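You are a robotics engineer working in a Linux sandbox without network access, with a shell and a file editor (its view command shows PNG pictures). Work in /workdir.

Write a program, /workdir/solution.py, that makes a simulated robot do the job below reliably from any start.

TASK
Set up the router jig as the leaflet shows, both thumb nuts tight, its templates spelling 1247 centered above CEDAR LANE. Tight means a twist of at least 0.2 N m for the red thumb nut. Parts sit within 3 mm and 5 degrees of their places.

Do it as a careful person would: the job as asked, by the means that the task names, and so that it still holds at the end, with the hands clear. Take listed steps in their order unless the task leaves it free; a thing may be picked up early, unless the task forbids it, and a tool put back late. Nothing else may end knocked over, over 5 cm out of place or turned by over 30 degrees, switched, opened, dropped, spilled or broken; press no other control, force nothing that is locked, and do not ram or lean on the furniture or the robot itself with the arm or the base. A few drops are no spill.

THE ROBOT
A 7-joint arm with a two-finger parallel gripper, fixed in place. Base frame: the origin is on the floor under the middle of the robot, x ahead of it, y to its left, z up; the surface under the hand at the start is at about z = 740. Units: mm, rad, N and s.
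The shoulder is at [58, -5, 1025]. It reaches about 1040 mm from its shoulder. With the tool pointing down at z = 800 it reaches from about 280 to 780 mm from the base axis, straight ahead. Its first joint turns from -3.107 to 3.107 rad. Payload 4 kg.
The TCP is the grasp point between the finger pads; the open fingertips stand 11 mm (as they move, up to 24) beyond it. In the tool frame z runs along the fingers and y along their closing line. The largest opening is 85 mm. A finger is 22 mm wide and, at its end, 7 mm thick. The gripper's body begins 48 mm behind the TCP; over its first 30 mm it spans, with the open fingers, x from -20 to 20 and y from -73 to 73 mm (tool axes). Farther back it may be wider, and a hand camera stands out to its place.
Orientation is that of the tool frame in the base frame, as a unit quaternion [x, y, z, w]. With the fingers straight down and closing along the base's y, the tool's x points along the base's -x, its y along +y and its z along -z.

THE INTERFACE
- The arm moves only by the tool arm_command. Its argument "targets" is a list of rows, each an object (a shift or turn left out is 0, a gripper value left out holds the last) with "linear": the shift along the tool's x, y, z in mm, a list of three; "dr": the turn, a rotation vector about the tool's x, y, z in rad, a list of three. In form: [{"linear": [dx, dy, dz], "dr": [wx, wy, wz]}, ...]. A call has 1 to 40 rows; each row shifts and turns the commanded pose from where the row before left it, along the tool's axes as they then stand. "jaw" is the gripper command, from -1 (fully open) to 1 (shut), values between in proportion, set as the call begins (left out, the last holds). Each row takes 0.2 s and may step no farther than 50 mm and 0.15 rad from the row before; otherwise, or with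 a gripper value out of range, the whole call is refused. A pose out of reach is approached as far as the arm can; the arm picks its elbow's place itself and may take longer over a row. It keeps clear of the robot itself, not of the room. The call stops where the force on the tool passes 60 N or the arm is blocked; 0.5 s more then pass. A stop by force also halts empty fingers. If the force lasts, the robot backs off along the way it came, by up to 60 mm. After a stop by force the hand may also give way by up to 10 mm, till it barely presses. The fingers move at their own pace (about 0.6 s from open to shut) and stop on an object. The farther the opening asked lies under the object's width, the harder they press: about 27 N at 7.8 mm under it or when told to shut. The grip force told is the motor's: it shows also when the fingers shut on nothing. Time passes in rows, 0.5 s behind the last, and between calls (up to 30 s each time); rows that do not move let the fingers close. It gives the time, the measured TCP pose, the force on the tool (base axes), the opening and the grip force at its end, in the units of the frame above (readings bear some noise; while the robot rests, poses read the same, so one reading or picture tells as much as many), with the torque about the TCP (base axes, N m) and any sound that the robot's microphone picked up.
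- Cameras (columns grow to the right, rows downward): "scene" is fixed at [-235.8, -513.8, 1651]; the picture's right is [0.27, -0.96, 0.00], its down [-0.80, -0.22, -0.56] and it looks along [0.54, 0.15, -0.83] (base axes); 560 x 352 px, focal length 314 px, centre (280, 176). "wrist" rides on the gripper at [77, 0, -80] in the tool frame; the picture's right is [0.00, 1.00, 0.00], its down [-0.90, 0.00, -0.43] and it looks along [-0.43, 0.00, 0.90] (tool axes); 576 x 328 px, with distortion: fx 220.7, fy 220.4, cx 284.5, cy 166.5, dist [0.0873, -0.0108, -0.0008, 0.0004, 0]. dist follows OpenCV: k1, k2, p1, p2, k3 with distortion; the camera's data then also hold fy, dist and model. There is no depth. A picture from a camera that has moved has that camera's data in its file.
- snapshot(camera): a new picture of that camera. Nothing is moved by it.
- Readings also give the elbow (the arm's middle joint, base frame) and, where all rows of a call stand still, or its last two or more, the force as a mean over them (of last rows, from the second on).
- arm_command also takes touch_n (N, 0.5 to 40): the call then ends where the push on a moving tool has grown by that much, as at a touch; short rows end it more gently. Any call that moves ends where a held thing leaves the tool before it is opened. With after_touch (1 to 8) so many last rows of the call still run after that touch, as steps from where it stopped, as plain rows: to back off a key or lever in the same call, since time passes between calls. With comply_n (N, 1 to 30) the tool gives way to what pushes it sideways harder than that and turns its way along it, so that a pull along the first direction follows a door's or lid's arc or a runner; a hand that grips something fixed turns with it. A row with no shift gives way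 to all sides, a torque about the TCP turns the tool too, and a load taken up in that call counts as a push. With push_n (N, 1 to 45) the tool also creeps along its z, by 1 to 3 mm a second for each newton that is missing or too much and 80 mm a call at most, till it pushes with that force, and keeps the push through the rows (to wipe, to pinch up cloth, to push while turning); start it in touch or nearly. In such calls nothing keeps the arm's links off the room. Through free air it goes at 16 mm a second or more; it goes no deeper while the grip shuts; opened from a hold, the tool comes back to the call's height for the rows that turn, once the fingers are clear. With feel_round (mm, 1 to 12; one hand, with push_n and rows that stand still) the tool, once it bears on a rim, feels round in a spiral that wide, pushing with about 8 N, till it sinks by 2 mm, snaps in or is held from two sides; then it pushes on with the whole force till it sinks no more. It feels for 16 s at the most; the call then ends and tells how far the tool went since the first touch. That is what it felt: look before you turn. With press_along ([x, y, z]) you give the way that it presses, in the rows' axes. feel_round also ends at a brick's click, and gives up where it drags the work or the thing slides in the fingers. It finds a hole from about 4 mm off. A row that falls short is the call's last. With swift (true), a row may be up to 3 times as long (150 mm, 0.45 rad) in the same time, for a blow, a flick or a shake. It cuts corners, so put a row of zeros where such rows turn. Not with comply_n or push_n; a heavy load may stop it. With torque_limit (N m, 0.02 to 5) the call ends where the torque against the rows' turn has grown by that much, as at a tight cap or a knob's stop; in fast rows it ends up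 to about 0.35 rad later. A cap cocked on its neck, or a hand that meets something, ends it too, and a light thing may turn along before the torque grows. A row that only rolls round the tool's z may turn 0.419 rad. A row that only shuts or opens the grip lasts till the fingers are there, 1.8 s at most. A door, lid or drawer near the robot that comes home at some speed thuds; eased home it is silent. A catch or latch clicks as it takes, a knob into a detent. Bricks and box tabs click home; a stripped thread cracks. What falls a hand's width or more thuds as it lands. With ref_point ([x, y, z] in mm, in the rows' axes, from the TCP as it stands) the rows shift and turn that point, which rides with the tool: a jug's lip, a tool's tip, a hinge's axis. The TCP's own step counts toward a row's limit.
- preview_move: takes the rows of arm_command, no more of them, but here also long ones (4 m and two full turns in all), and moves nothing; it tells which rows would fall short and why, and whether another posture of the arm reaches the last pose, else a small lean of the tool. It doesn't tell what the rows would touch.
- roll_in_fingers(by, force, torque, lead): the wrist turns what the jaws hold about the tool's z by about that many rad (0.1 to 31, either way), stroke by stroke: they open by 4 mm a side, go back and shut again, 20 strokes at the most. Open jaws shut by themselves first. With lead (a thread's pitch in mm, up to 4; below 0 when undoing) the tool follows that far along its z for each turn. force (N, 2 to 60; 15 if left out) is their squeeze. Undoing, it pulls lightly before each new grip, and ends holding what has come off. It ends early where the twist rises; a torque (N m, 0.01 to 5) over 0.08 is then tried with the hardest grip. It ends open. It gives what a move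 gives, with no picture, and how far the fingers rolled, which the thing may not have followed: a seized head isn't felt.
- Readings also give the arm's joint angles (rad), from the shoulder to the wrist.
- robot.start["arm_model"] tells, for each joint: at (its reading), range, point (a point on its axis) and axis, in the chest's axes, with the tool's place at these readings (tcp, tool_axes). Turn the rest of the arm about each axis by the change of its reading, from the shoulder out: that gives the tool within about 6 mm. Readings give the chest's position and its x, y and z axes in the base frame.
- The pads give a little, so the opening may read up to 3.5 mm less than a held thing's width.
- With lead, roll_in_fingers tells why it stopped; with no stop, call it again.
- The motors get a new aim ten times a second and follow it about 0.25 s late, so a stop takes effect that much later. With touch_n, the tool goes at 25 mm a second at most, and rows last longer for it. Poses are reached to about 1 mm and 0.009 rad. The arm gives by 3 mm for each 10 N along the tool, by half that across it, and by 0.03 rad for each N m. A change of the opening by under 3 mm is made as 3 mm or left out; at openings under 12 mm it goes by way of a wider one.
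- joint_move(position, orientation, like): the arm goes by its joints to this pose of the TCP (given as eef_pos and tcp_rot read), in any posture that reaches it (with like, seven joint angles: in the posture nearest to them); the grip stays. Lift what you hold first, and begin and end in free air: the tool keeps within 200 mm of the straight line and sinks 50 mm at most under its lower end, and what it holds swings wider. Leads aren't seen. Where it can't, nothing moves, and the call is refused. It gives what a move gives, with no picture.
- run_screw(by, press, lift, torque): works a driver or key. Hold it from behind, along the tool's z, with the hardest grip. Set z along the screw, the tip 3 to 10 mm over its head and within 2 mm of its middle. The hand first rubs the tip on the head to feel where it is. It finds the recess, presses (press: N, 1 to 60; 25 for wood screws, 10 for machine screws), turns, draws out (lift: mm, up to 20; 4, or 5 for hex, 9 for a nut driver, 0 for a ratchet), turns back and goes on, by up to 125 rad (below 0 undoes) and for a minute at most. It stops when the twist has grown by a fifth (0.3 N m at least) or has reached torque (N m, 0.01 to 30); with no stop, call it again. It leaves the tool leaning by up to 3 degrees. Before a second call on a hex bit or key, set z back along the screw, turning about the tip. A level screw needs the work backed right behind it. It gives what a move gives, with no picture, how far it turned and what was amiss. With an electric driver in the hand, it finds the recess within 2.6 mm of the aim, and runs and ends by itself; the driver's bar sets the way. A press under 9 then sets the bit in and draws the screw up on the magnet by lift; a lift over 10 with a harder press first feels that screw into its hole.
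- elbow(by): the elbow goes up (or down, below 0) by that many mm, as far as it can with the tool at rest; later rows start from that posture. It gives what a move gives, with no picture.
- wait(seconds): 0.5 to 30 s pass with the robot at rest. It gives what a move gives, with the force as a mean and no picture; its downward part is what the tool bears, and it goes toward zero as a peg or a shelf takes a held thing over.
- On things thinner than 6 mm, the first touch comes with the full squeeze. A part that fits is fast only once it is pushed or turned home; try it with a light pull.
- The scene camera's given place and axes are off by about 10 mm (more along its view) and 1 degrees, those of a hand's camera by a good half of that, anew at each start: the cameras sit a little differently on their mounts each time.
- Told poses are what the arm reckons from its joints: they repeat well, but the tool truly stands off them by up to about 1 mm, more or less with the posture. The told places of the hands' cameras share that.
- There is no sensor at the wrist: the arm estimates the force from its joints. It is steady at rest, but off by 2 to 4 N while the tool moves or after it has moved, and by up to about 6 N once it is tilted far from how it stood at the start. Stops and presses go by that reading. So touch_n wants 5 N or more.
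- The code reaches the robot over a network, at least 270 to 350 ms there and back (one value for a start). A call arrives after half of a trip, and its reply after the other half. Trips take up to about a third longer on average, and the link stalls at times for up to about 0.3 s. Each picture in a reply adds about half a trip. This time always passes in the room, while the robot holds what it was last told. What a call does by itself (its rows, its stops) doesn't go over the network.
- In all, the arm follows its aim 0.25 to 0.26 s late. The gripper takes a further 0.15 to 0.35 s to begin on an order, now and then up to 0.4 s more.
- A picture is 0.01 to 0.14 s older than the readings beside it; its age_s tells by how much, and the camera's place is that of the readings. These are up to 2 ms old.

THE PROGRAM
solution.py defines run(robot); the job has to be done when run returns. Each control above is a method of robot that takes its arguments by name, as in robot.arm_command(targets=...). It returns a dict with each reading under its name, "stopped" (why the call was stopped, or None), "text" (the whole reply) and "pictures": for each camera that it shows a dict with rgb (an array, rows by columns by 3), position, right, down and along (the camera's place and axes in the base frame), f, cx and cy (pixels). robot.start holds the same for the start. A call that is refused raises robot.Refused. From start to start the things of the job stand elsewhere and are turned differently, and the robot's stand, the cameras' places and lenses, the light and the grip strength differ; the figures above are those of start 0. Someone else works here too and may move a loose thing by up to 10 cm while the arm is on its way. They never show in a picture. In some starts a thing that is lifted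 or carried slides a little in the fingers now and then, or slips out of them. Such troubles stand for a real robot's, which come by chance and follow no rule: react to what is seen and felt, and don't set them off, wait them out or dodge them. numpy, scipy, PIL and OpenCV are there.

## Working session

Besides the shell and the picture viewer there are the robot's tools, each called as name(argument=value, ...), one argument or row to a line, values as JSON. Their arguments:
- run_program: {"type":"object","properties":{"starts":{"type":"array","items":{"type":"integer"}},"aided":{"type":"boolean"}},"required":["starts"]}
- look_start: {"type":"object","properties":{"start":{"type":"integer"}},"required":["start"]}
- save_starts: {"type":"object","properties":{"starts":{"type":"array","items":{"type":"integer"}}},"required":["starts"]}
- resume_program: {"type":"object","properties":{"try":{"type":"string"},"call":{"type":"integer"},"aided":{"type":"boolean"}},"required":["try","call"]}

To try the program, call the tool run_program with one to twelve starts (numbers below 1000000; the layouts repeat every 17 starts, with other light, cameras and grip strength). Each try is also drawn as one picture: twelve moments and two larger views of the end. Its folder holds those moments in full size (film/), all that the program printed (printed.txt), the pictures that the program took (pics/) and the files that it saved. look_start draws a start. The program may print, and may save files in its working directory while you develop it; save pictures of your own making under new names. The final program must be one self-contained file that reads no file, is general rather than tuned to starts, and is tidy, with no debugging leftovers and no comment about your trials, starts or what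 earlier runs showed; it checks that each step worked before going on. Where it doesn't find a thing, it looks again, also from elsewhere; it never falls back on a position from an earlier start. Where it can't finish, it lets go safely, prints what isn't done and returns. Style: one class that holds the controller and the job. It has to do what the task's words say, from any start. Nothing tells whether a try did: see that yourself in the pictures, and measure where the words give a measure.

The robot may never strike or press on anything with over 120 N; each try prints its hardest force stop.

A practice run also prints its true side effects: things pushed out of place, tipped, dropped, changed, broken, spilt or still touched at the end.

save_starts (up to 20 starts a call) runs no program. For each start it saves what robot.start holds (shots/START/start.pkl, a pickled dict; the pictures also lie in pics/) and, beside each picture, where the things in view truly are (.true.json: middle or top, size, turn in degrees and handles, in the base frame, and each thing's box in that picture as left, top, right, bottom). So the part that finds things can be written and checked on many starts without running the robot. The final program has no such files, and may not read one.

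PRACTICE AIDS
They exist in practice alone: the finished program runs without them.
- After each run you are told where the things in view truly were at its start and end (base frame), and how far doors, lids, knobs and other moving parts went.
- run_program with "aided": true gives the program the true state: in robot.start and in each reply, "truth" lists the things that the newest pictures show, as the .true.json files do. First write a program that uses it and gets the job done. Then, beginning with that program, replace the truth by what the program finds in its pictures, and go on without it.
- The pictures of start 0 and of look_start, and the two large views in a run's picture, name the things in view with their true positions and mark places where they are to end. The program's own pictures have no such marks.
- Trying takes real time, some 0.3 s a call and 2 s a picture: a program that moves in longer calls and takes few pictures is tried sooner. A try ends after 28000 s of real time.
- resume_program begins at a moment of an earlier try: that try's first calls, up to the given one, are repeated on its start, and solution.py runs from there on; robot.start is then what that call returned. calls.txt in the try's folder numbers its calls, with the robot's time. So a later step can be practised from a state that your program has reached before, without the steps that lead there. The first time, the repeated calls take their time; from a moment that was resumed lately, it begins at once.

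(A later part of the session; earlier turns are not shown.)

```bash
cd /workdir; cat src/a_head.py src/b_init.py
```

```text
"""Set up the router letter jig: rails, clamp bars, thumb nuts, then 1247 above CEDAR LANE.

Poses are 4 x 4 matrices in mm. A part's frame lies in the middle of its top face, with z up and y
along the line on which it is gripped. The jig's frame lies in the middle of the bed, level with the
tops of its end blocks, with x along the writing and y toward the leaflet.
"""
from contextlib import suppress
from functools import lru_cache
from itertools import product
from types import SimpleNamespace as Record

import cv2
import numpy as np
from scipy.optimize import least_squares
from scipy.spatial.transform import Rotation

# The words, each with its row (1 is nearer the leaflet) and its first column.
WORDS = (("1247", 1, 3), ("CEDAR", -1, 0), ("LANE", -1, 6))

THICK, RAIL_TOP = 10.0, 11.0  # rails, bars and templates are equally thick
POST_X, POST_Y, STUD_TOP, DOWEL_TOP, BOARD_WIDTH = 205.0, 60.0, 33.0, 20.0, 148.0
PIN_Y, PIN_HEIGHT, PIN_PITCH = 17.0, 7.0, 36.0
COLUMNS = PIN_PITCH * (np.arange(10) - 4.5)
NUT_RADIUS, NUT_HEIGHT, THREAD_PITCH, THREAD_LENGTH = 12.5, 15.0, 1.0, 6.0
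TABLE_Z, JIG_HEIGHT, MAT_HEIGHT = 740.0, 38.0, 8.0
JIG_BODY = [((-230, -95, -JIG_HEIGHT), (230, 95, -20)), ((-184, -76, -20), (184, 76, 0)),  # base, board and end blocks
            ((-226, -85, -20), (-184, 85, 0)), ((184, -85, -20), (226, 85, 0))]

GRIP_DEPTH = 8.5  # of the fingertips under a part's top
CRUISE = STUD_TOP + 14  # the hand and what it holds travel this high over the jig
HOVER = 40.0  # the hand takes its last look from this far short of a grip
NEAR, FAR = 160.0, 260.0  # heights of the camera for close and for wide views
TOUCH, TIGHT = 6.0, 0.4  # N, N m
SLACK = 2.0  # a part is felt to be seated up to this far over its place
FIRM_DEPTH = 5.0  # a shallower grip only serves to draw a part to a better place
DETOUR = 8.0  # the cost of a grip with which a part can only be set aside
LEANS = (-0.5, 0.95)  # how far the hand can lean just over the bench, camera down and camera up
MOST_ROLL = 0.7  # how far it can roll sideways there
STROKE = (-0.5, np.pi / 2 - 0.5)  # the hand's leans before and after it gives a template a quarter turn
SPAN = 540.0  # the hand stays this near the middle of the jig: furniture may stand past the mats
WIDE_OPEN = 85.0
LEVEL = (20, 20, 3, .0003, .01, .1)  # how far off the pose of something that lies level may be


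def shape(size, tint, faces=((0, 0),), thick=THICK, holes=(), bore=0.0, pegs=(), peg_tint=-.5, wall_tint=.5):
    """A kind of thing: level faces of that size, with holes, and round pegs (x, y, foot, top, radius, rounding).

    A tint is a mix of R, G, B in which a face or peg stands out from what lies behind it, or a face from its walls.
    """
    return Record(size=size, tint=np.reshape(tint, (-1, 3)).astype(float), faces=faces, thick=thick, holes=holes,
                  bore=bore, pegs=np.reshape(pegs, (-1, 6)).astype(float), peg_tint=peg_tint, wall_tint=wall_tint)


GREY, PIN_HOLES = [(-1.5, 0, 1.5), (-.25, -.25, -.25), (.15, .15, .15)], [(0, -21.5), (0, 21.5)]
SHAPES = {
    "bed": shape((452, 170), (1, 0, -1), thick=JIG_HEIGHT, peg_tint=(-1, 0, 1),
                 pegs=[(x, y, 10, DOWEL_TOP if y else STUD_TOP, 3, 1)
                       for x in (-POST_X, POST_X) for y in (-POST_Y, 0, POST_Y)]),
    "wide rail": shape((440, 43), (-.4, 0, 1), holes=[(-POST_X, 0), (POST_X, 0)], bore=3.5,
                       pegs=[(x, y, 0, PIN_HEIGHT, 2, 2) for x in COLUMNS for y in (-PIN_Y, PIN_Y)]),
    "narrow rail": shape((440, 14), (-.4, 0, 1), holes=[(-POST_X, 0), (POST_X, 0)], bore=3.5,
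                         pegs=[(x, 0, 0, PIN_HEIGHT, 2, 2) for x in COLUMNS]),
    "clamp bar": shape((150, 24), GREY, holes=[(-POST_Y, 0), (0, 0), (POST_Y, 0)], bore=3.3),
    "standing bar": shape((150, THICK), GREY, thick=24.0),  # a clamp bar on its long edge
    "thumb nut": shape((2 * NUT_RADIUS,) * 2, (0, 0, 0), faces=(), thick=NUT_HEIGHT, holes=[(0, 0)], bore=3,
                       pegs=[(0, 0, -9.5, 0, NUT_RADIUS, 1), (0, 0, -NUT_HEIGHT, -9.5, 7.5, 0)], peg_tint=(1, -1, 0)),
    "digit": shape((34, 54), (-1, 0, 1), holes=PIN_HOLES, bore=2.5),
    "letter": shape((34, 54), (1, 0, -1), holes=PIN_HOLES, bore=2.5),
    "back": shape((34, 54), GREY, holes=PIN_HOLES, bore=2.5, wall_tint=1.5 * np.eye(3)),  # a template, face down
}
RAILS, BARS, TEMPLATES = ("wide rail", "narrow rail"), ("clamp bar", "standing bar"), ("digit", "letter", "back")
STOCK = {"wide rail": 1, "narrow rail": 2, "clamp bar": 2, "thumb nut": 2}
RIM, HOLE, PEG = range(3)  # the sorts of edge

# The strokes cut into the templates, as runs of x, y in mm.
GLYPHS = {
    "1": [(3.5, 13, 3.5, -13), (2.5, 12, -3, 6.5)],
    "2": [(-6.5, 10.5, -3, 12, 2, 12, 5.5, 9.5, 6.2, 5, 4, 0, -6.5, -11.7, 6.5, -11.7)],
    "4": [(4.5, 13, 4.5, -13), (-1, 7.5, -7.8, -5.3, -1, -5.5), (5, -5.5, 7.8, -5.5)],
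    "5": [(5, 12, -5, 12, -6.2, 0), (-1.5, 2, 2, 1.5, 5.5, -1.5, 6.2, -6, 4, -10.5, -1, -12, -6.3, -10.3)],
    "7": [(-6.5, 12, 6, 12, -3.5, -13)],
    "A": [(-9.2, -13, 0, 12.5, 9.2, -13), (-1.2, -6.2, 1.2, -6.2)],
    "C": [(-.7, 11.7, -3, 10.5, -6, 6, -7, 0, -6, -6, -3, -10.5, -.7, -11.7), (4.2, 11.5, 6.5, 10.3),
          (4.2, -11.5, 6.5, -10.3)],
    "D": [(-8.7, 13, -8.7, -13), (-3, 12, 2, 11.5, 6.5, 8, 8.8, 2, 8.8, -2, 6.5, -8, 2, -11.5, -3, -12)],
    "E": [(-6.2, 13, -6.2, -13), (-.5, 12, 6, 12), (-.5, 0, 5, 0), (-.5, -12, 6, -12)],
    "L": [(-6.2, 13, -6.2, -11.7, 6.5, -11.7)],
    "M": [(-9.5, -13, -9.5, 13), (-8, 12, -2.3, -6.5), (2.3, -6.5, 8, 12), (9.5, 13, 9.5, -13)],
    "N": [(-7.5, 13, -7.5, -13), (-1.9, 5.5, 6.5, -12), (7.5, 13, 7.5, -13)],
    "R": [(-7, 13, -7, -13), (-1.2, 12, 2, 11.5, 5.3, 8.5, 5.8, 4, 3.5, -.5, -1.2, -2), (0, -2, 6.5, -13)],
}


class Failed(Exception):
    """A step that did not work."""


# ---------------------------------------------------------------------------------------- geometry

def frame(position=(0, 0, 0), turn=(0, 0, 0)):
    """A pose from a position and a rotation vector or matrix."""
    pose = np.eye(4)
    turn = np.array(turn, float)
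    pose[:3, :3] = turn if turn.ndim == 2 else cv2.Rodrigues(turn)[0]
    pose[:3, 3] = position
    return pose


def flat(x=0.0, y=0.0, z=0.0, yaw=0.0):
    return frame((x, y, z), (0, 0, yaw))


def inverse(pose):
    return frame(-pose[:3, 3] @ pose[:3, :3], pose[:3, :3].T)


def carry(pose, points):
    return np.asarray(points, float) @ pose[:3, :3].T + pose[:3, 3]


def turn_of(pose):
    return Rotation.from_matrix(pose[:3, :3]).as_rotvec()


def nudged(pose, shift=(0, 0, 0), turn=(0, 0, 0)):
    """The pose shifted along, and turned in place about, the base's axes."""
    return frame(pose[:3, 3] + shift, frame(turn=turn)[:3, :3] @ pose[:3, :3])


def yaw_of(pose):
    return np.arctan2(pose[1, 0], pose[0, 0])


def gap(pose, other):
    return norm(pose[:3, 3] - other[:3, 3])


def wrap(angle):
    return (angle + np.pi) % (2 * np.pi) - np.pi


def norm(vectors):
    return np.linalg.norm(vectors, axis=-1)


def squared_up(axes):
    """The rotation nearest to three rounded axes."""
    u, _, vt = np.linalg.svd(np.array(axes, float).T)
    return u @ vt


def grid(xs, ys, z=0.0):
    x, y = np.meshgrid(xs, ys)
    return np.stack([x, y, np.full_like(x, z, dtype=float)], -1)


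def ring(centre, radius, count):
    """Points on a level circle, and their outward normals."""
    angles = np.arange(count) * 2 * np.pi / count
    normals = np.stack([np.cos(angles), np.sin(angles), 0 * angles], -1)
    return np.array([*centre, 0.0]) + radius * normals, normals


def between(start, end, pace=20.0):
    """Poses on the straight way to the end, a row apart."""
    shift, turn = end[:3, 3] - start[:3, 3], turn_of(end @ inverse(start))
    count = int(max(norm(shift) / pace, norm(turn) / 0.14)) + 1
    return [nudged(start, part * shift, part * turn) for part in np.arange(1, count + 1) / count]


def route(*corners):
    """Rows from corner to corner, with a row of rest at each; legs too short to matter are left out."""
    rows = []
    for corner in corners[1:]:
        start = rows[-1] if rows else corners[0]
        if gap(start, corner) > 2:
            rows += between(start, corner) + [corner]
    return rows


def skin(box, spacing):
    """Points on the faces of a box that is given by two corners."""
    axes = [np.linspace(low, high, int((high - low) / spacing) + 2) for low, high in zip(*box)]
    points = np.stack(np.meshgrid(*axes), -1).reshape(-1, 3)
    return points[np.any((points == box[0]) | (points == box[1]), 1)]


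# ------------------------------------------------------------------------------------------ shapes

def face_edges(kind):
    """The level edges of a thing, clear of its corners: rows of point, outward normal and sort."""
    form, rows = SHAPES[kind], []
    for middle in form.faces:
        for axis, side in product((0, 1), (-1, 1)):
            reach, normal = form.size[1 - axis] / 2 - 3, side * np.eye(3)[axis]
            places = np.linspace(-reach, reach, int(4 * reach ** 0.6))
            if kind == "bed" and axis == 1:  # between the end blocks lies the narrower work board
                rows += [[x, side * BOARD_WIDTH / 2, 0, *normal, RIM] for x in np.linspace(-178, 178, 90)]
                places = np.add.outer((-POST_X, POST_X), np.linspace(-16, 16, 20)).ravel()
            rows += [[*((*middle, 0) + normal * form.size[axis] / 2 + place * np.eye(3)[1 - axis]), *normal, RIM]
                     for place in places]
    for middle in form.holes:
        rows += [[*point, *-normal, HOLE] for point, normal in zip(*ring(middle, form.bore, 16))]
    return np.array(rows)


def peg_outline(peg, eye):
    """The outline of a round peg as seen from the eye: rows of point, outward normal and sort."""
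    x, y, foot, top, radius, rounding = peg
    points, normals = ring((x, y), radius, int(4 + 4 * radius))
    facing, rows = np.sum((eye - points) * normals, 1), []
    for z, up, bevel in ((top, 1, rounding), (foot, -1, 0)):
        outward = normals * abs(eye[2] - z) + np.outer(np.abs(facing), (0, 0, up))
        outward /= norm(outward)[:, None]
        rim = points + (0, 0, z) + bevel * (outward - normals - (0, 0, up))
        rows += list(np.c_[rim, outward, np.full(len(rim), PEG)][(facing > 0) != ((eye[2] - z) * up > 0)])
    away = np.array([x - eye[0], y - eye[1]])
    if norm(away) > 2 * radius:
        for side, z in product((-1, 1), np.linspace(foot, top - rounding, 5)[1:-1]):
            angle = np.arctan2(away[1], away[0]) + side * np.arccos(-radius / norm(away))
            cos, sin = np.cos(angle), np.sin(angle)
            rows.append([x + radius * cos, y + radius * sin, z, cos, sin, 0, PEG])
    return np.reshape(rows, (-1, 7))


def upper_edges(kind, pose):
    """The long edges of what faces upward on a rail or bar that has rolled: rows of point, outward normal and sort."""
    length, width = SHAPES[kind].size
    return np.array([[x, side * width / 2, (up - 1) * THICK / 2 - 0.01, 0, 0.7 * side, 0.7 * up, RIM]
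                     for side, up in product((-1, 1), (-1, 1)) if (side * pose[2, 1] > 0.5) != (up * pose[2, 2] > 0.5)
                     for x in np.linspace(3 - length / 2, length / 2 - 3, 90)])


def edges_in_view(kind, eye, pose):
    """The edges of a thing that show well from the eye: rows of point, outward normal and sort."""
    def steep(edges, reach):
        return edges[norm(edges[:, :3] - eye) < reach]

    pegs = SHAPES[kind].pegs
    outlines = [peg_outline(peg, eye) for peg in pegs]
    if kind in RAILS and on_edge(pose):
        holes = steep(EDGES[kind][EDGES[kind][:, 6] == HOLE], 1.7 * eye[2])
        return steep(np.vstack([upper_edges(kind, pose), holes, *outlines]), 1.7 * eye @ pose[2, :3])
    if kind != "thumb nut":
        edges = steep(np.vstack([EDGES[kind], *outlines]), 1.7 * eye[2])
        if kind in BARS:  # its walls look like its top, so the foot of a wall in view stands in for the rim
            facing = np.sum((eye - edges[:, :3]) * edges[:, 3:6], 1) > 0
            edges[(edges[:, 6] == RIM) & facing, 2] = -SHAPES[kind].thick
        return edges
    rows = [steep(EDGES[kind], 3 * eye[2]), steep(EDGES[kind] - NUT_HEIGHT * np.eye(7)[2], -3 * eye[2])]
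    for outline, (_, _, foot, top, radius, _) in zip(outlines, pegs[::-1]):  # knob and collar hide each other
        rays = outline[:, :3] + np.arange(-30, 30)[:, None, None] * (outline[:, :3] - eye) / norm(eye)
        hidden = (norm(rays[..., :2]) < radius + 1) & (rays[..., 2] > foot - 0.5) & (rays[..., 2] < top + 0.5)
        rows.append(outline[~hidden.any(0)])
    return np.vstack(rows)


def solid_boxes(kind):
    """Boxes, as two corners each, that hold a thing's body and then its pegs."""
    form = SHAPES[kind]
    x, y = np.divide(form.size, 2)
    return np.array((JIG_BODY if kind == "bed" else [((-x, -y, -form.thick), (x, y, 0))])
                    + [((x - r, y - r, min(foot, 0)), (x + r, y + r, top)) for x, y, foot, top, r, _ in form.pegs])


def has_colour(kind, colours):
    """Which of the colours may be those of such a part."""
    red, green, blue = np.moveaxis(colours, -1, 0)
    if kind == "thumb nut":
        return (red > 1.1 * green + 20) & (np.abs(green - blue) < 0.2 * (red - green))
    if kind in ("digit", "letter"):
        warmth = (red - blue) / (colours.max(-1) + 1)
        return warmth < -0.15 if kind == "digit" else warmth > 0.3
    return np.ptp(colours, axis=-1) < 0.25 * (colours.max(-1) + 10)


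def lightness(kind, colours):
    """A measure in which a part's top is lighter than its holes; the holes in a grey back show their colour."""
    return colours.min(-1) if kind == "back" else colours.max(-1)


def on_edge(pose):
    """Whether a part has rolled well over about its length."""
    return abs(pose[2, 1]) > 0.5


def standing(kind, pose):
    """Whether it is a bar that is nearer to standing on its long edge than to lying flat."""
    return kind == "clamp bar" and abs(pose[2, 1]) > abs(pose[2, 2])


def upper_side(kind, pose):
    """In a part that has rolled over, the frame in the middle of the long side that is uppermost."""
    return frame((0, 0, -THICK / 2), (-np.sign(pose[2, 1]) * np.pi / 2, 0, 0)) @ flat(z=SHAPES[kind].size[1] / 2)


def holes_of(part):
    return carry(part.pose, [(*hole, 0) for hole in SHAPES[part.kind].holes])


def corners_of(part):
    return carry(part.pose, list(product(*BOXES[part.kind][0].T)))


def distance_from(part, points):
    """The least distance from a thing to those of the points that come near it."""
    local, boxes = carry(inverse(part.pose), points), BOXES[part.kind]
    local = local[np.all((local > boxes[:, 0].min(0) - 6) & (local < boxes[:, 1].max(0) + 6), 1), None]
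    return np.maximum(boxes[:, 0] - local, local - boxes[:, 1]).max(-1).min(initial=np.inf)


def levelled(kind, pose):
    """The pose without any slope of under 3 mm across the part, and along which of x and y that leaves it level."""
    if kind == "thumb nut":
        pose = pose @ flat(yaw=np.arctan2(-pose[2, 1], -pose[2, 0]))
    level = (np.abs(pose[2, :2]) * SHAPES[kind].size < 3) & (abs(pose[2, 2]) > 0.8)
    x, y = pose[2, :2] * level * np.sign(pose[2, 2])
    return pose @ frame(turn=(-y, x, 0)), level


def between_pads(grip, kind, share=1.0):
    """A part's pose in the tool frame, brought by that share to where the two pads square and centre it."""
    side = grip[:3, np.abs(grip[1, :3]).argmax()]
    turn = np.cross(side, (0, np.sign(side[1]), 0))
    if kind == "thumb nut":
        turn = grip[1, 2] * np.cross((0, 1, 0), grip[:3, 2])
    grip = nudged(grip, turn=share * turn)
    return nudged(grip, (0, -share * carry(grip, (0, 0, -THICK / 2))[1], 0))


def uprighted(grip, kind):
    """A part's pose in the tool frame, turned as far as it would be left tipped when the hand sets it down."""
    if abs(grip[1, 2]) > 0.7:  # it is held by its faces, and will fall flat about its far edge
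        side = np.sign(grip[2, 1])
        edge = np.array([0, side * SHAPES[kind].size[1] / 2, -THICK])
        return grip @ frame(edge, (side * (np.pi / 2 - MOST_ROLL), 0, 0)) @ frame(-edge)
    lean = np.arctan2(grip[0, 2], -grip[2, 2])
    return nudged(grip, turn=(0, lean - np.clip(lean, *LEANS), 0))


def glyph_face(strokes):
    """A template's face, 1 where it is solid, at 2 pixels a mm over x -14 .. 14 and y -25 .. 25."""
    face = np.full((408, 232), 255, np.uint8)
    for stroke in strokes:
        run = np.round(np.reshape(stroke, (-1, 2)) * 8 + (115.5, 203.5)).astype(np.int32)
        cv2.polylines(face, [run], False, 0, 28)
    face[:97] = face[311:] = 255
    for row in (32, 376):
        cv2.circle(face, (116, row), 20, 0, -1)
    return cv2.GaussianBlur(face.astype(np.float32) / 255, (0, 0), 5)[4::4, 4::4]


def fingertip(opening):
    """How far the fingertips stand beyond the TCP."""
    return float(np.interp(opening, (0, 20, 30, 42, 55, 64, 75, 85), (24, 24, 23.5, 22.3, 20, 18, 14.8, 11)))


def hand_boxes(opening):
    """Boxes in the tool frame, as two corners each, that hold the two fingers, then their links and the palm."""
    half, tip = opening / 2, fingertip(opening)
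    boxes = [((-11.3, side * (half - .3), tip - 40), (11.3, side * (half + 7.3), tip + .3)) for side in (-1, 1)]
    for side in (-1, 1):
        boxes += [((-14, side * (half + 6), tip - 45), (14, side * (half + 16), tip - 20)),
                  ((-20, side * (half + 2), -70), (20, side * (half / 2 + 58), tip - 38))]
    return np.sort(np.array(boxes + [((-20, -45, -80), (20, 45, -48))], float), axis=1)


@lru_cache(maxsize=None)
def hand_points(opening):
    """Points on the hand, its camera and the wrist, in the tool frame."""
    boxes = hand_boxes(opening)
    behind = np.array([((40, -48, -115), (102, 48, -68)), ((-48, -48, -300), (48, 48, -80))], float)
    return np.vstack([skin(box, spacing) for some, spacing in ((boxes[:2], 3), (boxes[2:], 9), (behind, 25))
                      for box in some])


def like_turns(kind):
    """The turns about z that leave a part looking the same."""
    return (0.0,) if kind in TEMPLATES else ANY_TURN if kind == "thumb nut" else (0.0, np.pi)


def righting_grip(part, hold, width, cost=0.0):
    """A grip by which to set a part aside; the more upright the hand, and in the end the part, the better."""
    left, lean = norm(turn_of(hold @ uprighted(inverse(hold), part.kind))), norm((part.pose @ hold)[:2, 2])
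    return Record(hold=hold, width=width, opening=width + 10, depth=GRIP_DEPTH, aside=True,
                  cost=DETOUR + cost + 20 * left + 4 * lean)


def nut_grips(part):
    """The ways to grip a nut that has tipped over; a leaning hand shifts till its lower corner clears the bench."""
    width, middle, up = 2 * NUT_RADIUS, carry(part.pose, (0, 0, -THICK / 2)), part.pose[:3, 2]
    height, ways = THICK / 2 * abs(up[2]) + NUT_RADIUS * norm(up[:2]), []
    turns = ANY_TURN + np.arctan2(up[1], up[0])
    for turn, lean, aside, depth in product(turns, np.linspace(*LEANS, 15), range(-9, 10, 3), (3, 0)):
        shift = np.sign(lean) * max(aside, 11.3 + (1.2 + depth * np.cos(lean) - height) / np.sin(abs(lean)))
        tips = flat(*middle, turn) @ FINGERS_DOWN @ frame(turn=(0, lean, 0)) @ frame((shift, 0, depth))
        hold = inverse(part.pose) @ tips @ frame((0, 0, -fingertip(width)))
        if abs(hold[2, 1]) < 0.55:
            ways.append(righting_grip(part, hold, width, abs(aside) / 2 + 3 - depth + 30 * hold[2, 1] ** 2))
    return ways


def edge_grips(part):
    """The ways to grip a rail or bar by the two faces of the long edge that is uppermost."""
    edge, ways = upper_side(part.kind, part.pose), []
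    depths = {6, 8, min(SHAPES[part.kind].size[1] - 6, 12)}
    for turn, lean, roll, shift, depth in product((0, np.pi), (0, .3), np.arange(-3, 4) * 0.2, range(-3, 4), depths):
        tips = edge @ frame((0, 0, -depth / 2), (roll, 0, 0)) @ flat(0, shift, -depth / 2, turn)
        hold = tips @ FINGERS_DOWN @ frame(turn=(0, lean, 0)) @ frame((0, 0, -fingertip(THICK)))
        play = distance_from(part, carry(part.pose @ hold, hand_points(THICK + 10)))
        ways.append(righting_grip(part, hold, THICK, 3 * max(0.0, 2.5 - play) + 4 * abs(roll) - depth))
    return ways


def pin_grips(part):
    """The ways to lift a rail by the middle two pins of a row; a leaning hand takes them with its lower corner."""
    width, ways = PIN_PITCH + 4, []
    slants = [(0, shift) for shift in (0, 4, -4, 8, -8)] + [(lean, 7 * np.sign(lean)) for lean in (.3, -.3, .6, -.6)]
    for row, turn, (lean, shift) in product(set(SHAPES[part.kind].pegs[:, 1]), ANY_TURN[3::6], slants):
        tips = flat(0, row, 1.2 + (11.3 - abs(shift)) * np.sin(abs(lean)), turn) @ FINGERS_DOWN
        hold = tips @ frame(turn=(0, lean, 0)) @ frame((shift, 0, -fingertip(width)))
        ways.append(righting_grip(part, hold, width, 0.1 * abs(shift) + 6 * abs(lean)))
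    return ways


def leaning(height, lean):
    """The tool's pose on a template, with the fingertips about that high over what it lies on."""
    tips = flat(z=height - THICK + 1.7) @ FINGERS_DOWN @ frame(turn=(0, lean, 0))
    return tips @ frame((0, 0, -fingertip(SHAPES["back"].size[1])))


def grip_on(part, choice):
    """A choice of grip worked out: the tool's pose on the part, as deep as what the part lies on allows."""
    form = SHAPES[part.kind]
    width = form.size[not choice.across]
    opening = round(width * np.cos(choice.roll) + THICK * np.sin(abs(choice.roll))) + 2 * choice.play
    axes = flat(z=-THICK / 2, yaw=choice.turn) @ frame((choice.shift, 0, 0), (choice.roll, 0, 0))
    hand = FINGERS_DOWN @ frame(turn=(0, choice.lean, 0)) @ frame((0, 0, -fingertip(width)))
    tips = np.array([carry(axes @ hand, list(product((-11.3, 11.3), (side * width / 2, side * (opening / 2 + 7.3)),
                                                     [fingertip(width)]))) for side in (-1, 1)])
    under = np.clip(tips, *BOXES[part.kind][0]) * (1, 1, 0) - (0, 0, form.thick)
    depth = -tips[:, ::2, 2].min(1).max()
    lift = max(depth - GRIP_DEPTH, 1.2 + ((under - tips) @ part.pose[2, :3]).max())
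    return Record(hold=axes @ flat(z=lift) @ hand, width=width, opening=opening, depth=depth - lift,
                  aside=choice.across or depth - lift < FIRM_DEPTH or part.kind == "back",
                  cost=choice.cost + DETOUR * (depth - lift < FIRM_DEPTH))


def grip_choices(kind):
    """The ways to grip a part that lies right side up.

    The hand turns about the part's z, leans about its closing line, rolls about its own x, shifts along
    the part, and opens by some play on either side. A template may also be gripped across, to set it aside.
    """
    turns = ANY_TURN[::3] if kind in TEMPLATES else like_turns(kind)
    shifts = (0, 3, -3, 6, -6, 9, -9) if kind in TEMPLATES else range(-48, 49, 12) if kind == "clamp bar" else (0,)
    rolls = (0, .04, -.04, .08, -.08) if kind in TEMPLATES else np.arange(-6, 7) * 0.05
    choices = [Record(turn=turn, lean=lean, roll=roll, shift=shift, play=play,
                      across=kind in TEMPLATES and abs(np.sin(turn)) > 0.5)
               for turn, lean, roll, shift, play in product(turns, (0, .2, -.2, .35, .5, .65), rolls, shifts, (4, 2))]
    for choice in choices:
        choice.cost = (8 * abs(choice.lean) + 15 * abs(choice.roll) + 0.2 * abs(choice.shift) + 0.7 * (4 - choice.play)
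                       + DETOUR * choice.across)
    return choices


def ways_to_grip(part):
    if part.kind == "thumb nut" and part.pose[2, 2] < 0.85:
        return nut_grips(part)
    ways = edge_grips(part) if on_edge(part.pose) and part.kind not in TEMPLATES else []
    if ways and part.pose[2, 2] < 0.4:
        return ways
    if part.kind in RAILS:
        ways += pin_grips(part)
    return ways + [grip_on(part, choice) for choice in GRIPS[part.kind]]


HALF_TURN, ANY_TURN = flat(yaw=np.pi), np.arange(12) * np.pi / 6
ON_ITS_EDGE = frame((0, -THICK / 2, 4), (np.pi / 2, 0, 0))  # from a bar that lies to one that stands in its place
ROLLS = [frame(turn=(roll, 0, 0)) for roll in (0, -.15, .15, -.3, .3)]
GRIPS = {kind: grip_choices(kind) for kind in SHAPES}
EDGES = {kind: face_edges(kind) for kind in SHAPES}
BOXES = {kind: solid_boxes(kind) for kind in SHAPES}
FACES = {sign: glyph_face(strokes) for sign, strokes in GLYPHS.items()}
FACE_POINTS = grid(np.arange(-28, 29) / 2, np.arange(-50, 51) / 2)
FINGERS_DOWN = frame(turn=(np.pi, 0, 0))  # the tool, with the camera on the side of +x


class RouterJigJob:
    """Looks, moves and does the job."""

    def __init__(self, robot):
        self.robot = robot
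        self.troubles = (Failed, robot.Refused, np.linalg.LinAlgError)
        self.state = robot.start
        self.arm = robot.start["arm_model"]
        self.chest = np.array(robot.start["chest position"])
        self.aim = self.tool()  # the commanded pose, from which the next rows start
        wrist = robot.start["pictures"]["wrist"]
        camera = frame(wrist["position"], squared_up([wrist[k] for k in ("right", "down", "along")]))
        self.mount = inverse(frame(self.state["eef_pos"], squared_up(self.arm["tool_axes"]))) @ camera
        self.mount_error = np.eye(4)  # from where the hand camera is told to be to where it is
        self.calibrated = False
        self.balance = np.ones(3, np.float32)  # the gains of red, green and blue
        self.table = TABLE_Z
        self.jig, self.jig_in_doubt = None, False
        self.loose, self.placed = [], []
        self.vacated, self.blocked = [], []  # where parts have lain, and where the fingers got no hold
        self.doubted = None  # the part that a last look has not found
        self.lost = set()  # the signs and kinds that have gone astray, and so may lie face down or off the mats
        self.held = None  # the part in the fingers; its grip is its pose in the tool frame
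```

```bash
cd /workdir; cat src/d_move.py; sed -n 1,26p src/e_job.py
```

```text
    # -------------------------------------------------------------------------------------- moving

    def call(self, control, **arguments):
        """Use one of the robot's controls; gives why it stopped, if it did."""
        self.state = getattr(self.robot, control)(**arguments)
        return self.state["stopped"]

    def tool(self):
        return frame(self.state["eef_pos"], Rotation.from_quat(self.state["tcp_rot"]).as_matrix())

    def bearing(self, pose):
        """The direction in which a pose lies from the arm's first joint, and its distance."""
        offset = (pose[:3, 3] - self.chest - self.arm["point"][0])[:2]
        return np.arctan2(offset[1], offset[0]), norm(offset)

    def chain(self, angles):
        """The tool's pose at these joint angles, and how each joint moves it."""
        moved, axes, points = frame(self.chest), [], []
        for axis, point, angle in zip(np.array(self.arm["axis"]), self.arm["point"], angles - self.arm["at"]):
            axes.append(moved[:3, :3] @ axis)
            points.append(carry(moved, point))
            moved = moved @ frame(point, axis * angle) @ frame(np.negative(point))
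        tool = moved @ frame(self.arm["tcp"], squared_up(self.arm["tool_axes"]))
        return tool, np.c_[np.cross(axes, tool[:3, 3] - points), axes]

    def posture(self, pose):
        """The joint angles that reach a pose with the elbow up, and how far they stay from their limits."""
        bearing = self.bearing(pose)[0]
        angles = np.array([bearing, 0.6, 0, 1.5, 0, 1.0, wrap(yaw_of(pose) - bearing)])
        free, scale = [0, 1, 3, 4, 5, 6], np.array([1, 1, 1, 300, 300, 300.0])
        for _ in range(30):
            tool, slopes = self.chain(angles)
            miss, slopes = np.r_[pose[:3, 3] - tool[:3, 3], turn_of(pose @ inverse(tool))] * scale, slopes[free] * scale
            if norm(miss) < 0.5:
                angles[6] = wrap(angles[6])
                low, high = np.transpose(self.arm["range"])
                return angles, min(*(angles - low), *(high - angles), angles[3] - 0.16)
            step = np.linalg.solve(slopes @ slopes.T + 25 * np.eye(6), slopes @ miss)
            angles[free] += step * min(1, 0.5 / np.abs(step).max())
        return angles, -1.0

    def near_leaflet(self, pose):
        x, y, z = carry(inverse(self.jig) @ pose, hand_points(WIDE_OPEN)).T
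        return np.any((np.abs(x) < 260) & (y > 120 + 0.65 * (z + JIG_HEIGHT)))

    def overhang(self, pose, opening=WIDE_OPEN):
        """How far the hand reaches out past the ends of the bench."""
        return max(0.0, np.abs(carry(inverse(self.jig) @ pose, hand_points(opening))[:, 0]).max() - SPAN)

    def within_reach(self, pose):
        return not self.near_leaflet(pose) and self.posture(pose)[1] > 0.06

    def follow(self, poses, **options):
        """Move the tool through the poses, a row each; gives why it stopped, if it did."""
        for first in range(0, len(poses), 40):
            rows = []
            for pose in poses[first:first + 40]:
                step = inverse(self.aim) @ pose
                rows.append({"linear": step[:3, 3].tolist(), "dr": turn_of(step).tolist()})
                self.aim = frame(pose[:3, 3], squared_up(pose[:3, :3].T))
            stopped = self.call("arm_command", targets=rows, **options)
            if stopped or gap(self.aim, self.tool()) > 8:
                self.aim = self.tool()
                return stopped or "the arm fell short"
        return None

    def move(self, poses, **options):
        """Follow poses through free air."""
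        stopped = self.follow(poses, **options)
        if stopped:
            raise Failed(f"a move was stopped: {stopped}")

    def set_opening(self, opening):
        self.follow([self.aim], jaw=1 - 2 * opening / WIDE_OPEN)

    def clearance(self, pose, opening):
        """How far the hand and what it holds are above the height at which they pass over everything."""
        points = hand_points(round(opening))
        if self.held:
            points = np.vstack([points, corners_of(Record(kind=self.held.kind, pose=self.held.grip))])
        return carry(pose, points)[:, 2].min() - self.jig[2, 3] - CRUISE

    def inward(self, pose):
        """The way from a pose to the near edge of the bed, where the arm reaches well and nothing stands."""
        way = (carry(self.jig, (0, -100, 0)) - pose[:3, 3]) * (1, 1, 0)
        return way / max(norm(way), 100)

    def raised(self, pose, opening, clearance=0.0):
        """The pose lifted to that clearance, and drawn in as far as the arm needs to reach it."""
        lifted = nudged(pose, (0, 0, max(0.0, clearance - self.clearance(pose, opening))))
        drawn = (nudged(lifted, shift * self.inward(pose)) for shift in range(0, 150, 6))
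        return next((pose for pose in drawn if self.posture(pose)[1] > 0.03), lifted)

    def travel(self, goal, opening=None):
        """Go up, across and down to the goal; empty fingers take the given opening once they are up."""
        jaw = {"jaw": 1 - 2 * opening / WIDE_OPEN} if opening and abs(opening - self.state["width"]) > 2 else {}
        narrowest = min(self.state["width"], opening or WIDE_OPEN)
        start, end = self.raised(self.aim, narrowest), self.raised(goal, narrowest)
        turns = self.posture(end)[0] - self.state["joint angles"]
        across = between(start, end, 35)
        straight = (gap(start, end) < 300 and np.abs(turns[[0, 2, 4, 6]]).max() < 0.45
                    and not any(self.near_leaflet(pose) for pose in across[:-1]))
        first, last = (start, end) if straight else self.swing_ends(start, end, narrowest)
        up, down = route(self.aim, start, first), route(last, end, goal)
        if up and (jaw or not straight):
            self.move(up[:-1])
            up = []
        if straight:
            self.move(up + across + [end] * bool(down) + down[:-1], **jaw)
        else:
            self.go_by_joints(last)
            if down or jaw:
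                self.move(down[:-1] or [goal], **jaw)

    def swing_ends(self, start, end, opening):
        """Where a move by joints has to begin and end to pass leaflet and furniture and not to sag onto anything."""
        for back in (0, 40, 80, 130, 200):
            ends = [self.raised(nudged(pose, back * self.inward(pose)), opening) for pose in (start, end)]
            first = self.posture(ends[0])[0] if back else self.state["joint angles"]
            way = [self.chain(angles)[0] for angles in np.linspace(first, self.posture(ends[1])[0], 12)]
            if not any(self.near_leaflet(pose) or self.overhang(pose) for pose in way[1:-1]):
                break
        heights = [self.clearance(pose, opening) for pose in way]
        sag = (np.linspace(heights[0], heights[-1], 12) - heights).max()
        return [self.raised(pose, opening, sag) for pose in ends]

    def go_by_joints(self, goal):
        first, last = self.state["joint angles"], self.posture(goal)[0]
        try:
            stopped = self.call("joint_move", position=goal[:3, 3].tolist(), like=last.tolist(),
                                orientation=Rotation.from_matrix(goal[:3, :3]).as_quat().tolist())
        except self.robot.Refused:
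            way = np.linspace(first, last, int(np.abs(last - first).sum() / 0.05) + 3)[1:-1]
            stopped = self.follow([self.chain(angles)[0] for angles in way] + [goal])
        self.aim = self.tool() if stopped else goal
        if stopped:
            raise Failed(f"a move was stopped: {stopped}")

    def settle(self, goal, arm, tolerance):
        """Bring the tool to the goal so that points at that arm from it are within tolerance, as seen from above.

        The robot ends each move a little off and ignores very short ones, so it goes aside and comes anew.
        """
        turn_errors, shift_errors = [], []
        for _ in range(20):
            turn, shift = turn_of(self.tool() @ inverse(goal)), self.tool()[:3, 3] - goal[:3, 3]
            if abs(turn[2]) * arm > tolerance or norm(turn) > 0.012:
                turn_errors.append(turn_of(self.tool() @ inverse(self.aim)))
                turned = nudged(goal, turn=-np.sum(turn_errors, 0) / (len(turn_errors) + 2))
                aside = nudged(turned, turn=(0, 0, 0.025))
                self.move(between(self.aim, aside, 10) + [aside, turned])
            elif norm(shift[:2]) > tolerance or abs(shift[2]) > 1.5:
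                shift_errors.append(self.tool()[:3, 3] - self.aim[:3, 3])
                shifted = frame(goal[:3, 3] - np.sum(shift_errors, 0) / (len(shift_errors) + 2), self.aim[:3, :3])
                self.move([nudged(shifted, aside) for aside in ((4, 0, 2), (4, 0, 2), (0, 4, 2), (0, 4, 2), (0, 0, 0))])
            else:
                return

    # ------------------------------------------------------------------------------------- looking

    def snapshot(self):
        reply = self.robot.snapshot(camera="wrist")
        return self.view_of(reply["pictures"]["wrist"], self.state["width"])

    def look(self, point, height, heading, lean=0.2, back=0.0):
        """A view from that height over a point, or from as near as the arm gets.

        The camera is on the hand's side toward heading and stands back along that line; lean lifts it.
        """
        for shift, turn in product((0, 40, 80, 130, 200), (0, np.pi, np.pi / 2, -np.pi / 2)):
            turned = flat(yaw=heading + turn) @ FINGERS_DOWN @ frame(turn=(0, lean, 0))
            place = carry(flat(*point, heading + turn), (back, 0, height)) + shift * self.inward(frame(point))
            goal = frame(place - carry(turned, (self.mount @ self.mount_error)[:3, 3]), turned[:3, :3])
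            goal = nudged(goal, (0, 0, max(0.0, -self.clearance(goal, WIDE_OPEN))))
            if self.within_reach(goal) and not self.overhang(goal):
                self.travel(goal, WIDE_OPEN)
                return self.snapshot()
        raise Failed("a place to look from is out of reach")

    def look_over(self, x, y, z, height, heading, **options):
        """The same, for a point and heading in the jig's frame."""
        return self.look(carry(self.jig, (x, y, z)), height, yaw_of(self.jig) + heading, **options)

    def note(self, views, *levels):
        """Bring the list of loose parts up to date with the views."""
        def plain(point):
            return any(self.in_sight(view, point + [(8, 8, 0), (8, -8, 0), (-8, 8, 0), (-8, -8, 0)]).all()
                       and norm((point - self.eye(view)[:3, 3])[:2]) < 0.8 * (self.eye(view)[2, 3] - point[2])
                       for view in views)

        found = [part for part in self.find_parts(views, levels or (self.table + 20, self.table + 55))
                 if not any(self.alike(part, other) and part.sign == other.sign for other in self.placed)]
        parts = found + [old for old in self.loose if not any(self.alike(old, part) for part in found)
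                         and (on_edge(old.pose) or not all(plain(hole) for hole in holes_of(old)))]
        self.loose = [part for k, part in enumerate(parts)
                      if self.count(parts[:k] + self.placed, [part.kind]) < STOCK.get(part.kind, np.inf)]
        if "clamp bar" in self.lost and self.missing("clamp bar"):
            self.loose += self.find_dark_bar(views)

    def missing(self, kind):
        return self.count(self.loose + self.placed, [kind]) < STOCK[kind]

    def look_twice(self, part, height, turn=0.0):
        """Views from over the two halves of a rail, or from over either side of a smaller part."""
        if part.kind in RAILS:
            half, turn = np.array([110, 45 * on_edge(part.pose), 0]), turn + np.pi / 2
            points = carry(flat(*part.pose[:3, 3], yaw_of(part.pose)), [-half, half])
        else:
            points = carry(flat(*part.pose[:3, 3], self.bearing(part.pose)[0]), [(0, -45, 0), (0, 45, 0)])
        heading = yaw_of(self.aim) + wrap(2 * (yaw_of(part.pose) + turn - yaw_of(self.aim))) / 2
        return [self.look(point, height, heading, back=15)
                for point in sorted(points, key=lambda point: norm(point - self.aim[:3, 3]))]

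    def look_around(self, part):
        """See where a part has got to."""
        self.lost.add(part.sign or part.kind)
        views = self.look_twice(part, FAR)
        self.note(views)
        if part.kind in RAILS and self.missing(part.kind):
            self.loose += self.find_fallen_rail(part, views)

    def find_jig(self):
        """Find the bed, first where the scene camera shows it and then all around."""
        scene = self.set_balance(self.view_of(self.robot.snapshot(camera="scene")["pictures"]["scene"]))
        around = [flat(yaw=turn) @ flat(450, 0, TABLE_Z + JIG_HEIGHT, -np.pi / 2) for turn in (0, -.8, -1.6, .8, 1.6)]
        for guess in [self.find_bed(scene)[1]] + around:
            for _ in range(2):
                self.jig = guess
                match, guess = self.find_bed(self.set_balance(self.look_over(0, 0, 0, FAR + 40, np.pi / 2)))
                if match < 0.5:
                    break
                if gap(guess, self.jig) < 100:
                    self.jig = guess
                    return
        raise Failed("the jig is nowhere to be seen")

    def sight_bed(self, rise=0):
        """The bed's rough pose, from above it, and close views of its two ends."""
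        overview = self.look_over(0, 0, rise, FAR + 40, np.pi / 2)
        rough = max((self.fit("bed", guess, [overview], (12, 8, 5, 3, 2), LEVEL)
                     for guess in (self.jig, self.find_bed(overview)[1])), key=lambda fitted: fitted.match).pose
        return rough, [self.look(carry(rough, (x, 0, rise)), NEAR, yaw_of(rough) + heading)
                       for x, heading in ((POST_X, np.pi), (-POST_X, np.pi), (-POST_X, 0), (POST_X, 0))]

    def check_jig(self):
        """See whether the bed has slid; if so, the parts on it have gone along."""
        fitted = self.fit("bed", *self.sight_bed(), spread=LEVEL)
        slide, ends = fitted.pose @ inverse(self.jig), carry(self.jig, [(-POST_X, 0, 0), (POST_X, 0, 0)])
        if fitted.sure and norm((carry(slide, ends) - ends)[:, :2]).max() > 0.7:
            self.jig = fitted.pose
            for part in self.placed:
                part.pose = slide @ part.pose
        self.jig_in_doubt = False

    def survey(self, rise):
        """Find the jig, calibrate the hand camera over the templates, and list the loose parts.

        All views are taken rise higher than usual.
        """
        self.mount_error, self.calibrated, self.table = np.eye(4), False, TABLE_Z
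        self.find_jig()
        views, wide = [], []
        for side in (-1, 1):
            out, x, z = np.pi * (side < 0), side * 365, rise - 20
            wide += [self.look_over(side * far, y, z, FAR, out) for far, y in ((190, -150), (340, -80), (470, -20))]
            views += [wide[-2], self.look_over(x, -65, z, 230, np.pi / 2 - side * 0.6, lean=0.6, back=-40),
                      self.look_over(x, -65, z, NEAR, np.pi / 2, lean=-0.1, back=50),
                      self.look_over(side * 335, -65, z, 190, out + np.pi)]
        marks = self.calibrate(views)
        self.jig, ends = self.sight_bed(rise)
        self.refine_mount(marks + [Record(kind="bed", pose=self.jig, views=ends)], (5, 3, 2), (2, 1.5), (1.5,))
        fitted = self.fit("bed", self.jig, ends, spread=LEVEL)
        if fitted.score < 0.6:
            raise Failed("the bed is not where it seemed to be")
        self.jig = fitted.pose
        self.note(wide + views[1:4] + views[5:], self.table + 21)

    # --------------------------------------------------------------------------- choosing a grip

    def room(self, points, others):
        """The least distance from the points to the table, the bed and the other parts."""
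        things = others + [Record(kind="bed", pose=self.jig)]
        return min(points[:, 2].min() - self.table + 3, *(distance_from(thing, points) for thing in things))

    def wrist_turn(self, tool, other):
        """How far the wrist turns between two poses of the tool."""
        return abs(wrap(yaw_of(tool) - self.bearing(tool)[0]) - wrap(yaw_of(other) - self.bearing(other)[0]))

    def best_end(self, part, way, places, others):
        """Of the places, the handiest to which a grip can bring a part among the others, and its cost."""
        hold, options = inverse(uprighted(between_pads(inverse(way.hold), part.kind), part.kind)), []
        for place in places:
            tool = place @ hold
            swing = norm(turn_of(place @ inverse(part.pose))) if part.kind in RAILS else 0.0
            cost = 0.25 * self.wrist_turn(part.pose @ way.hold, tool) + 3 * swing
            options.append((cost + 0.2 * abs(wrap(yaw_of(tool) - self.bearing(tool)[0])), place, tool))
        for cost, place, tool in sorted(options, key=lambda option: option[0]):
            if self.within_reach(tool) and self.within_reach(nudged(tool, (0, 0, 40))):
                if self.room(carry(tool, hand_points(way.width + 7)), others) > 0.5:
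                    return cost, place
        return DETOUR, None

    def plan(self, part, target):
```

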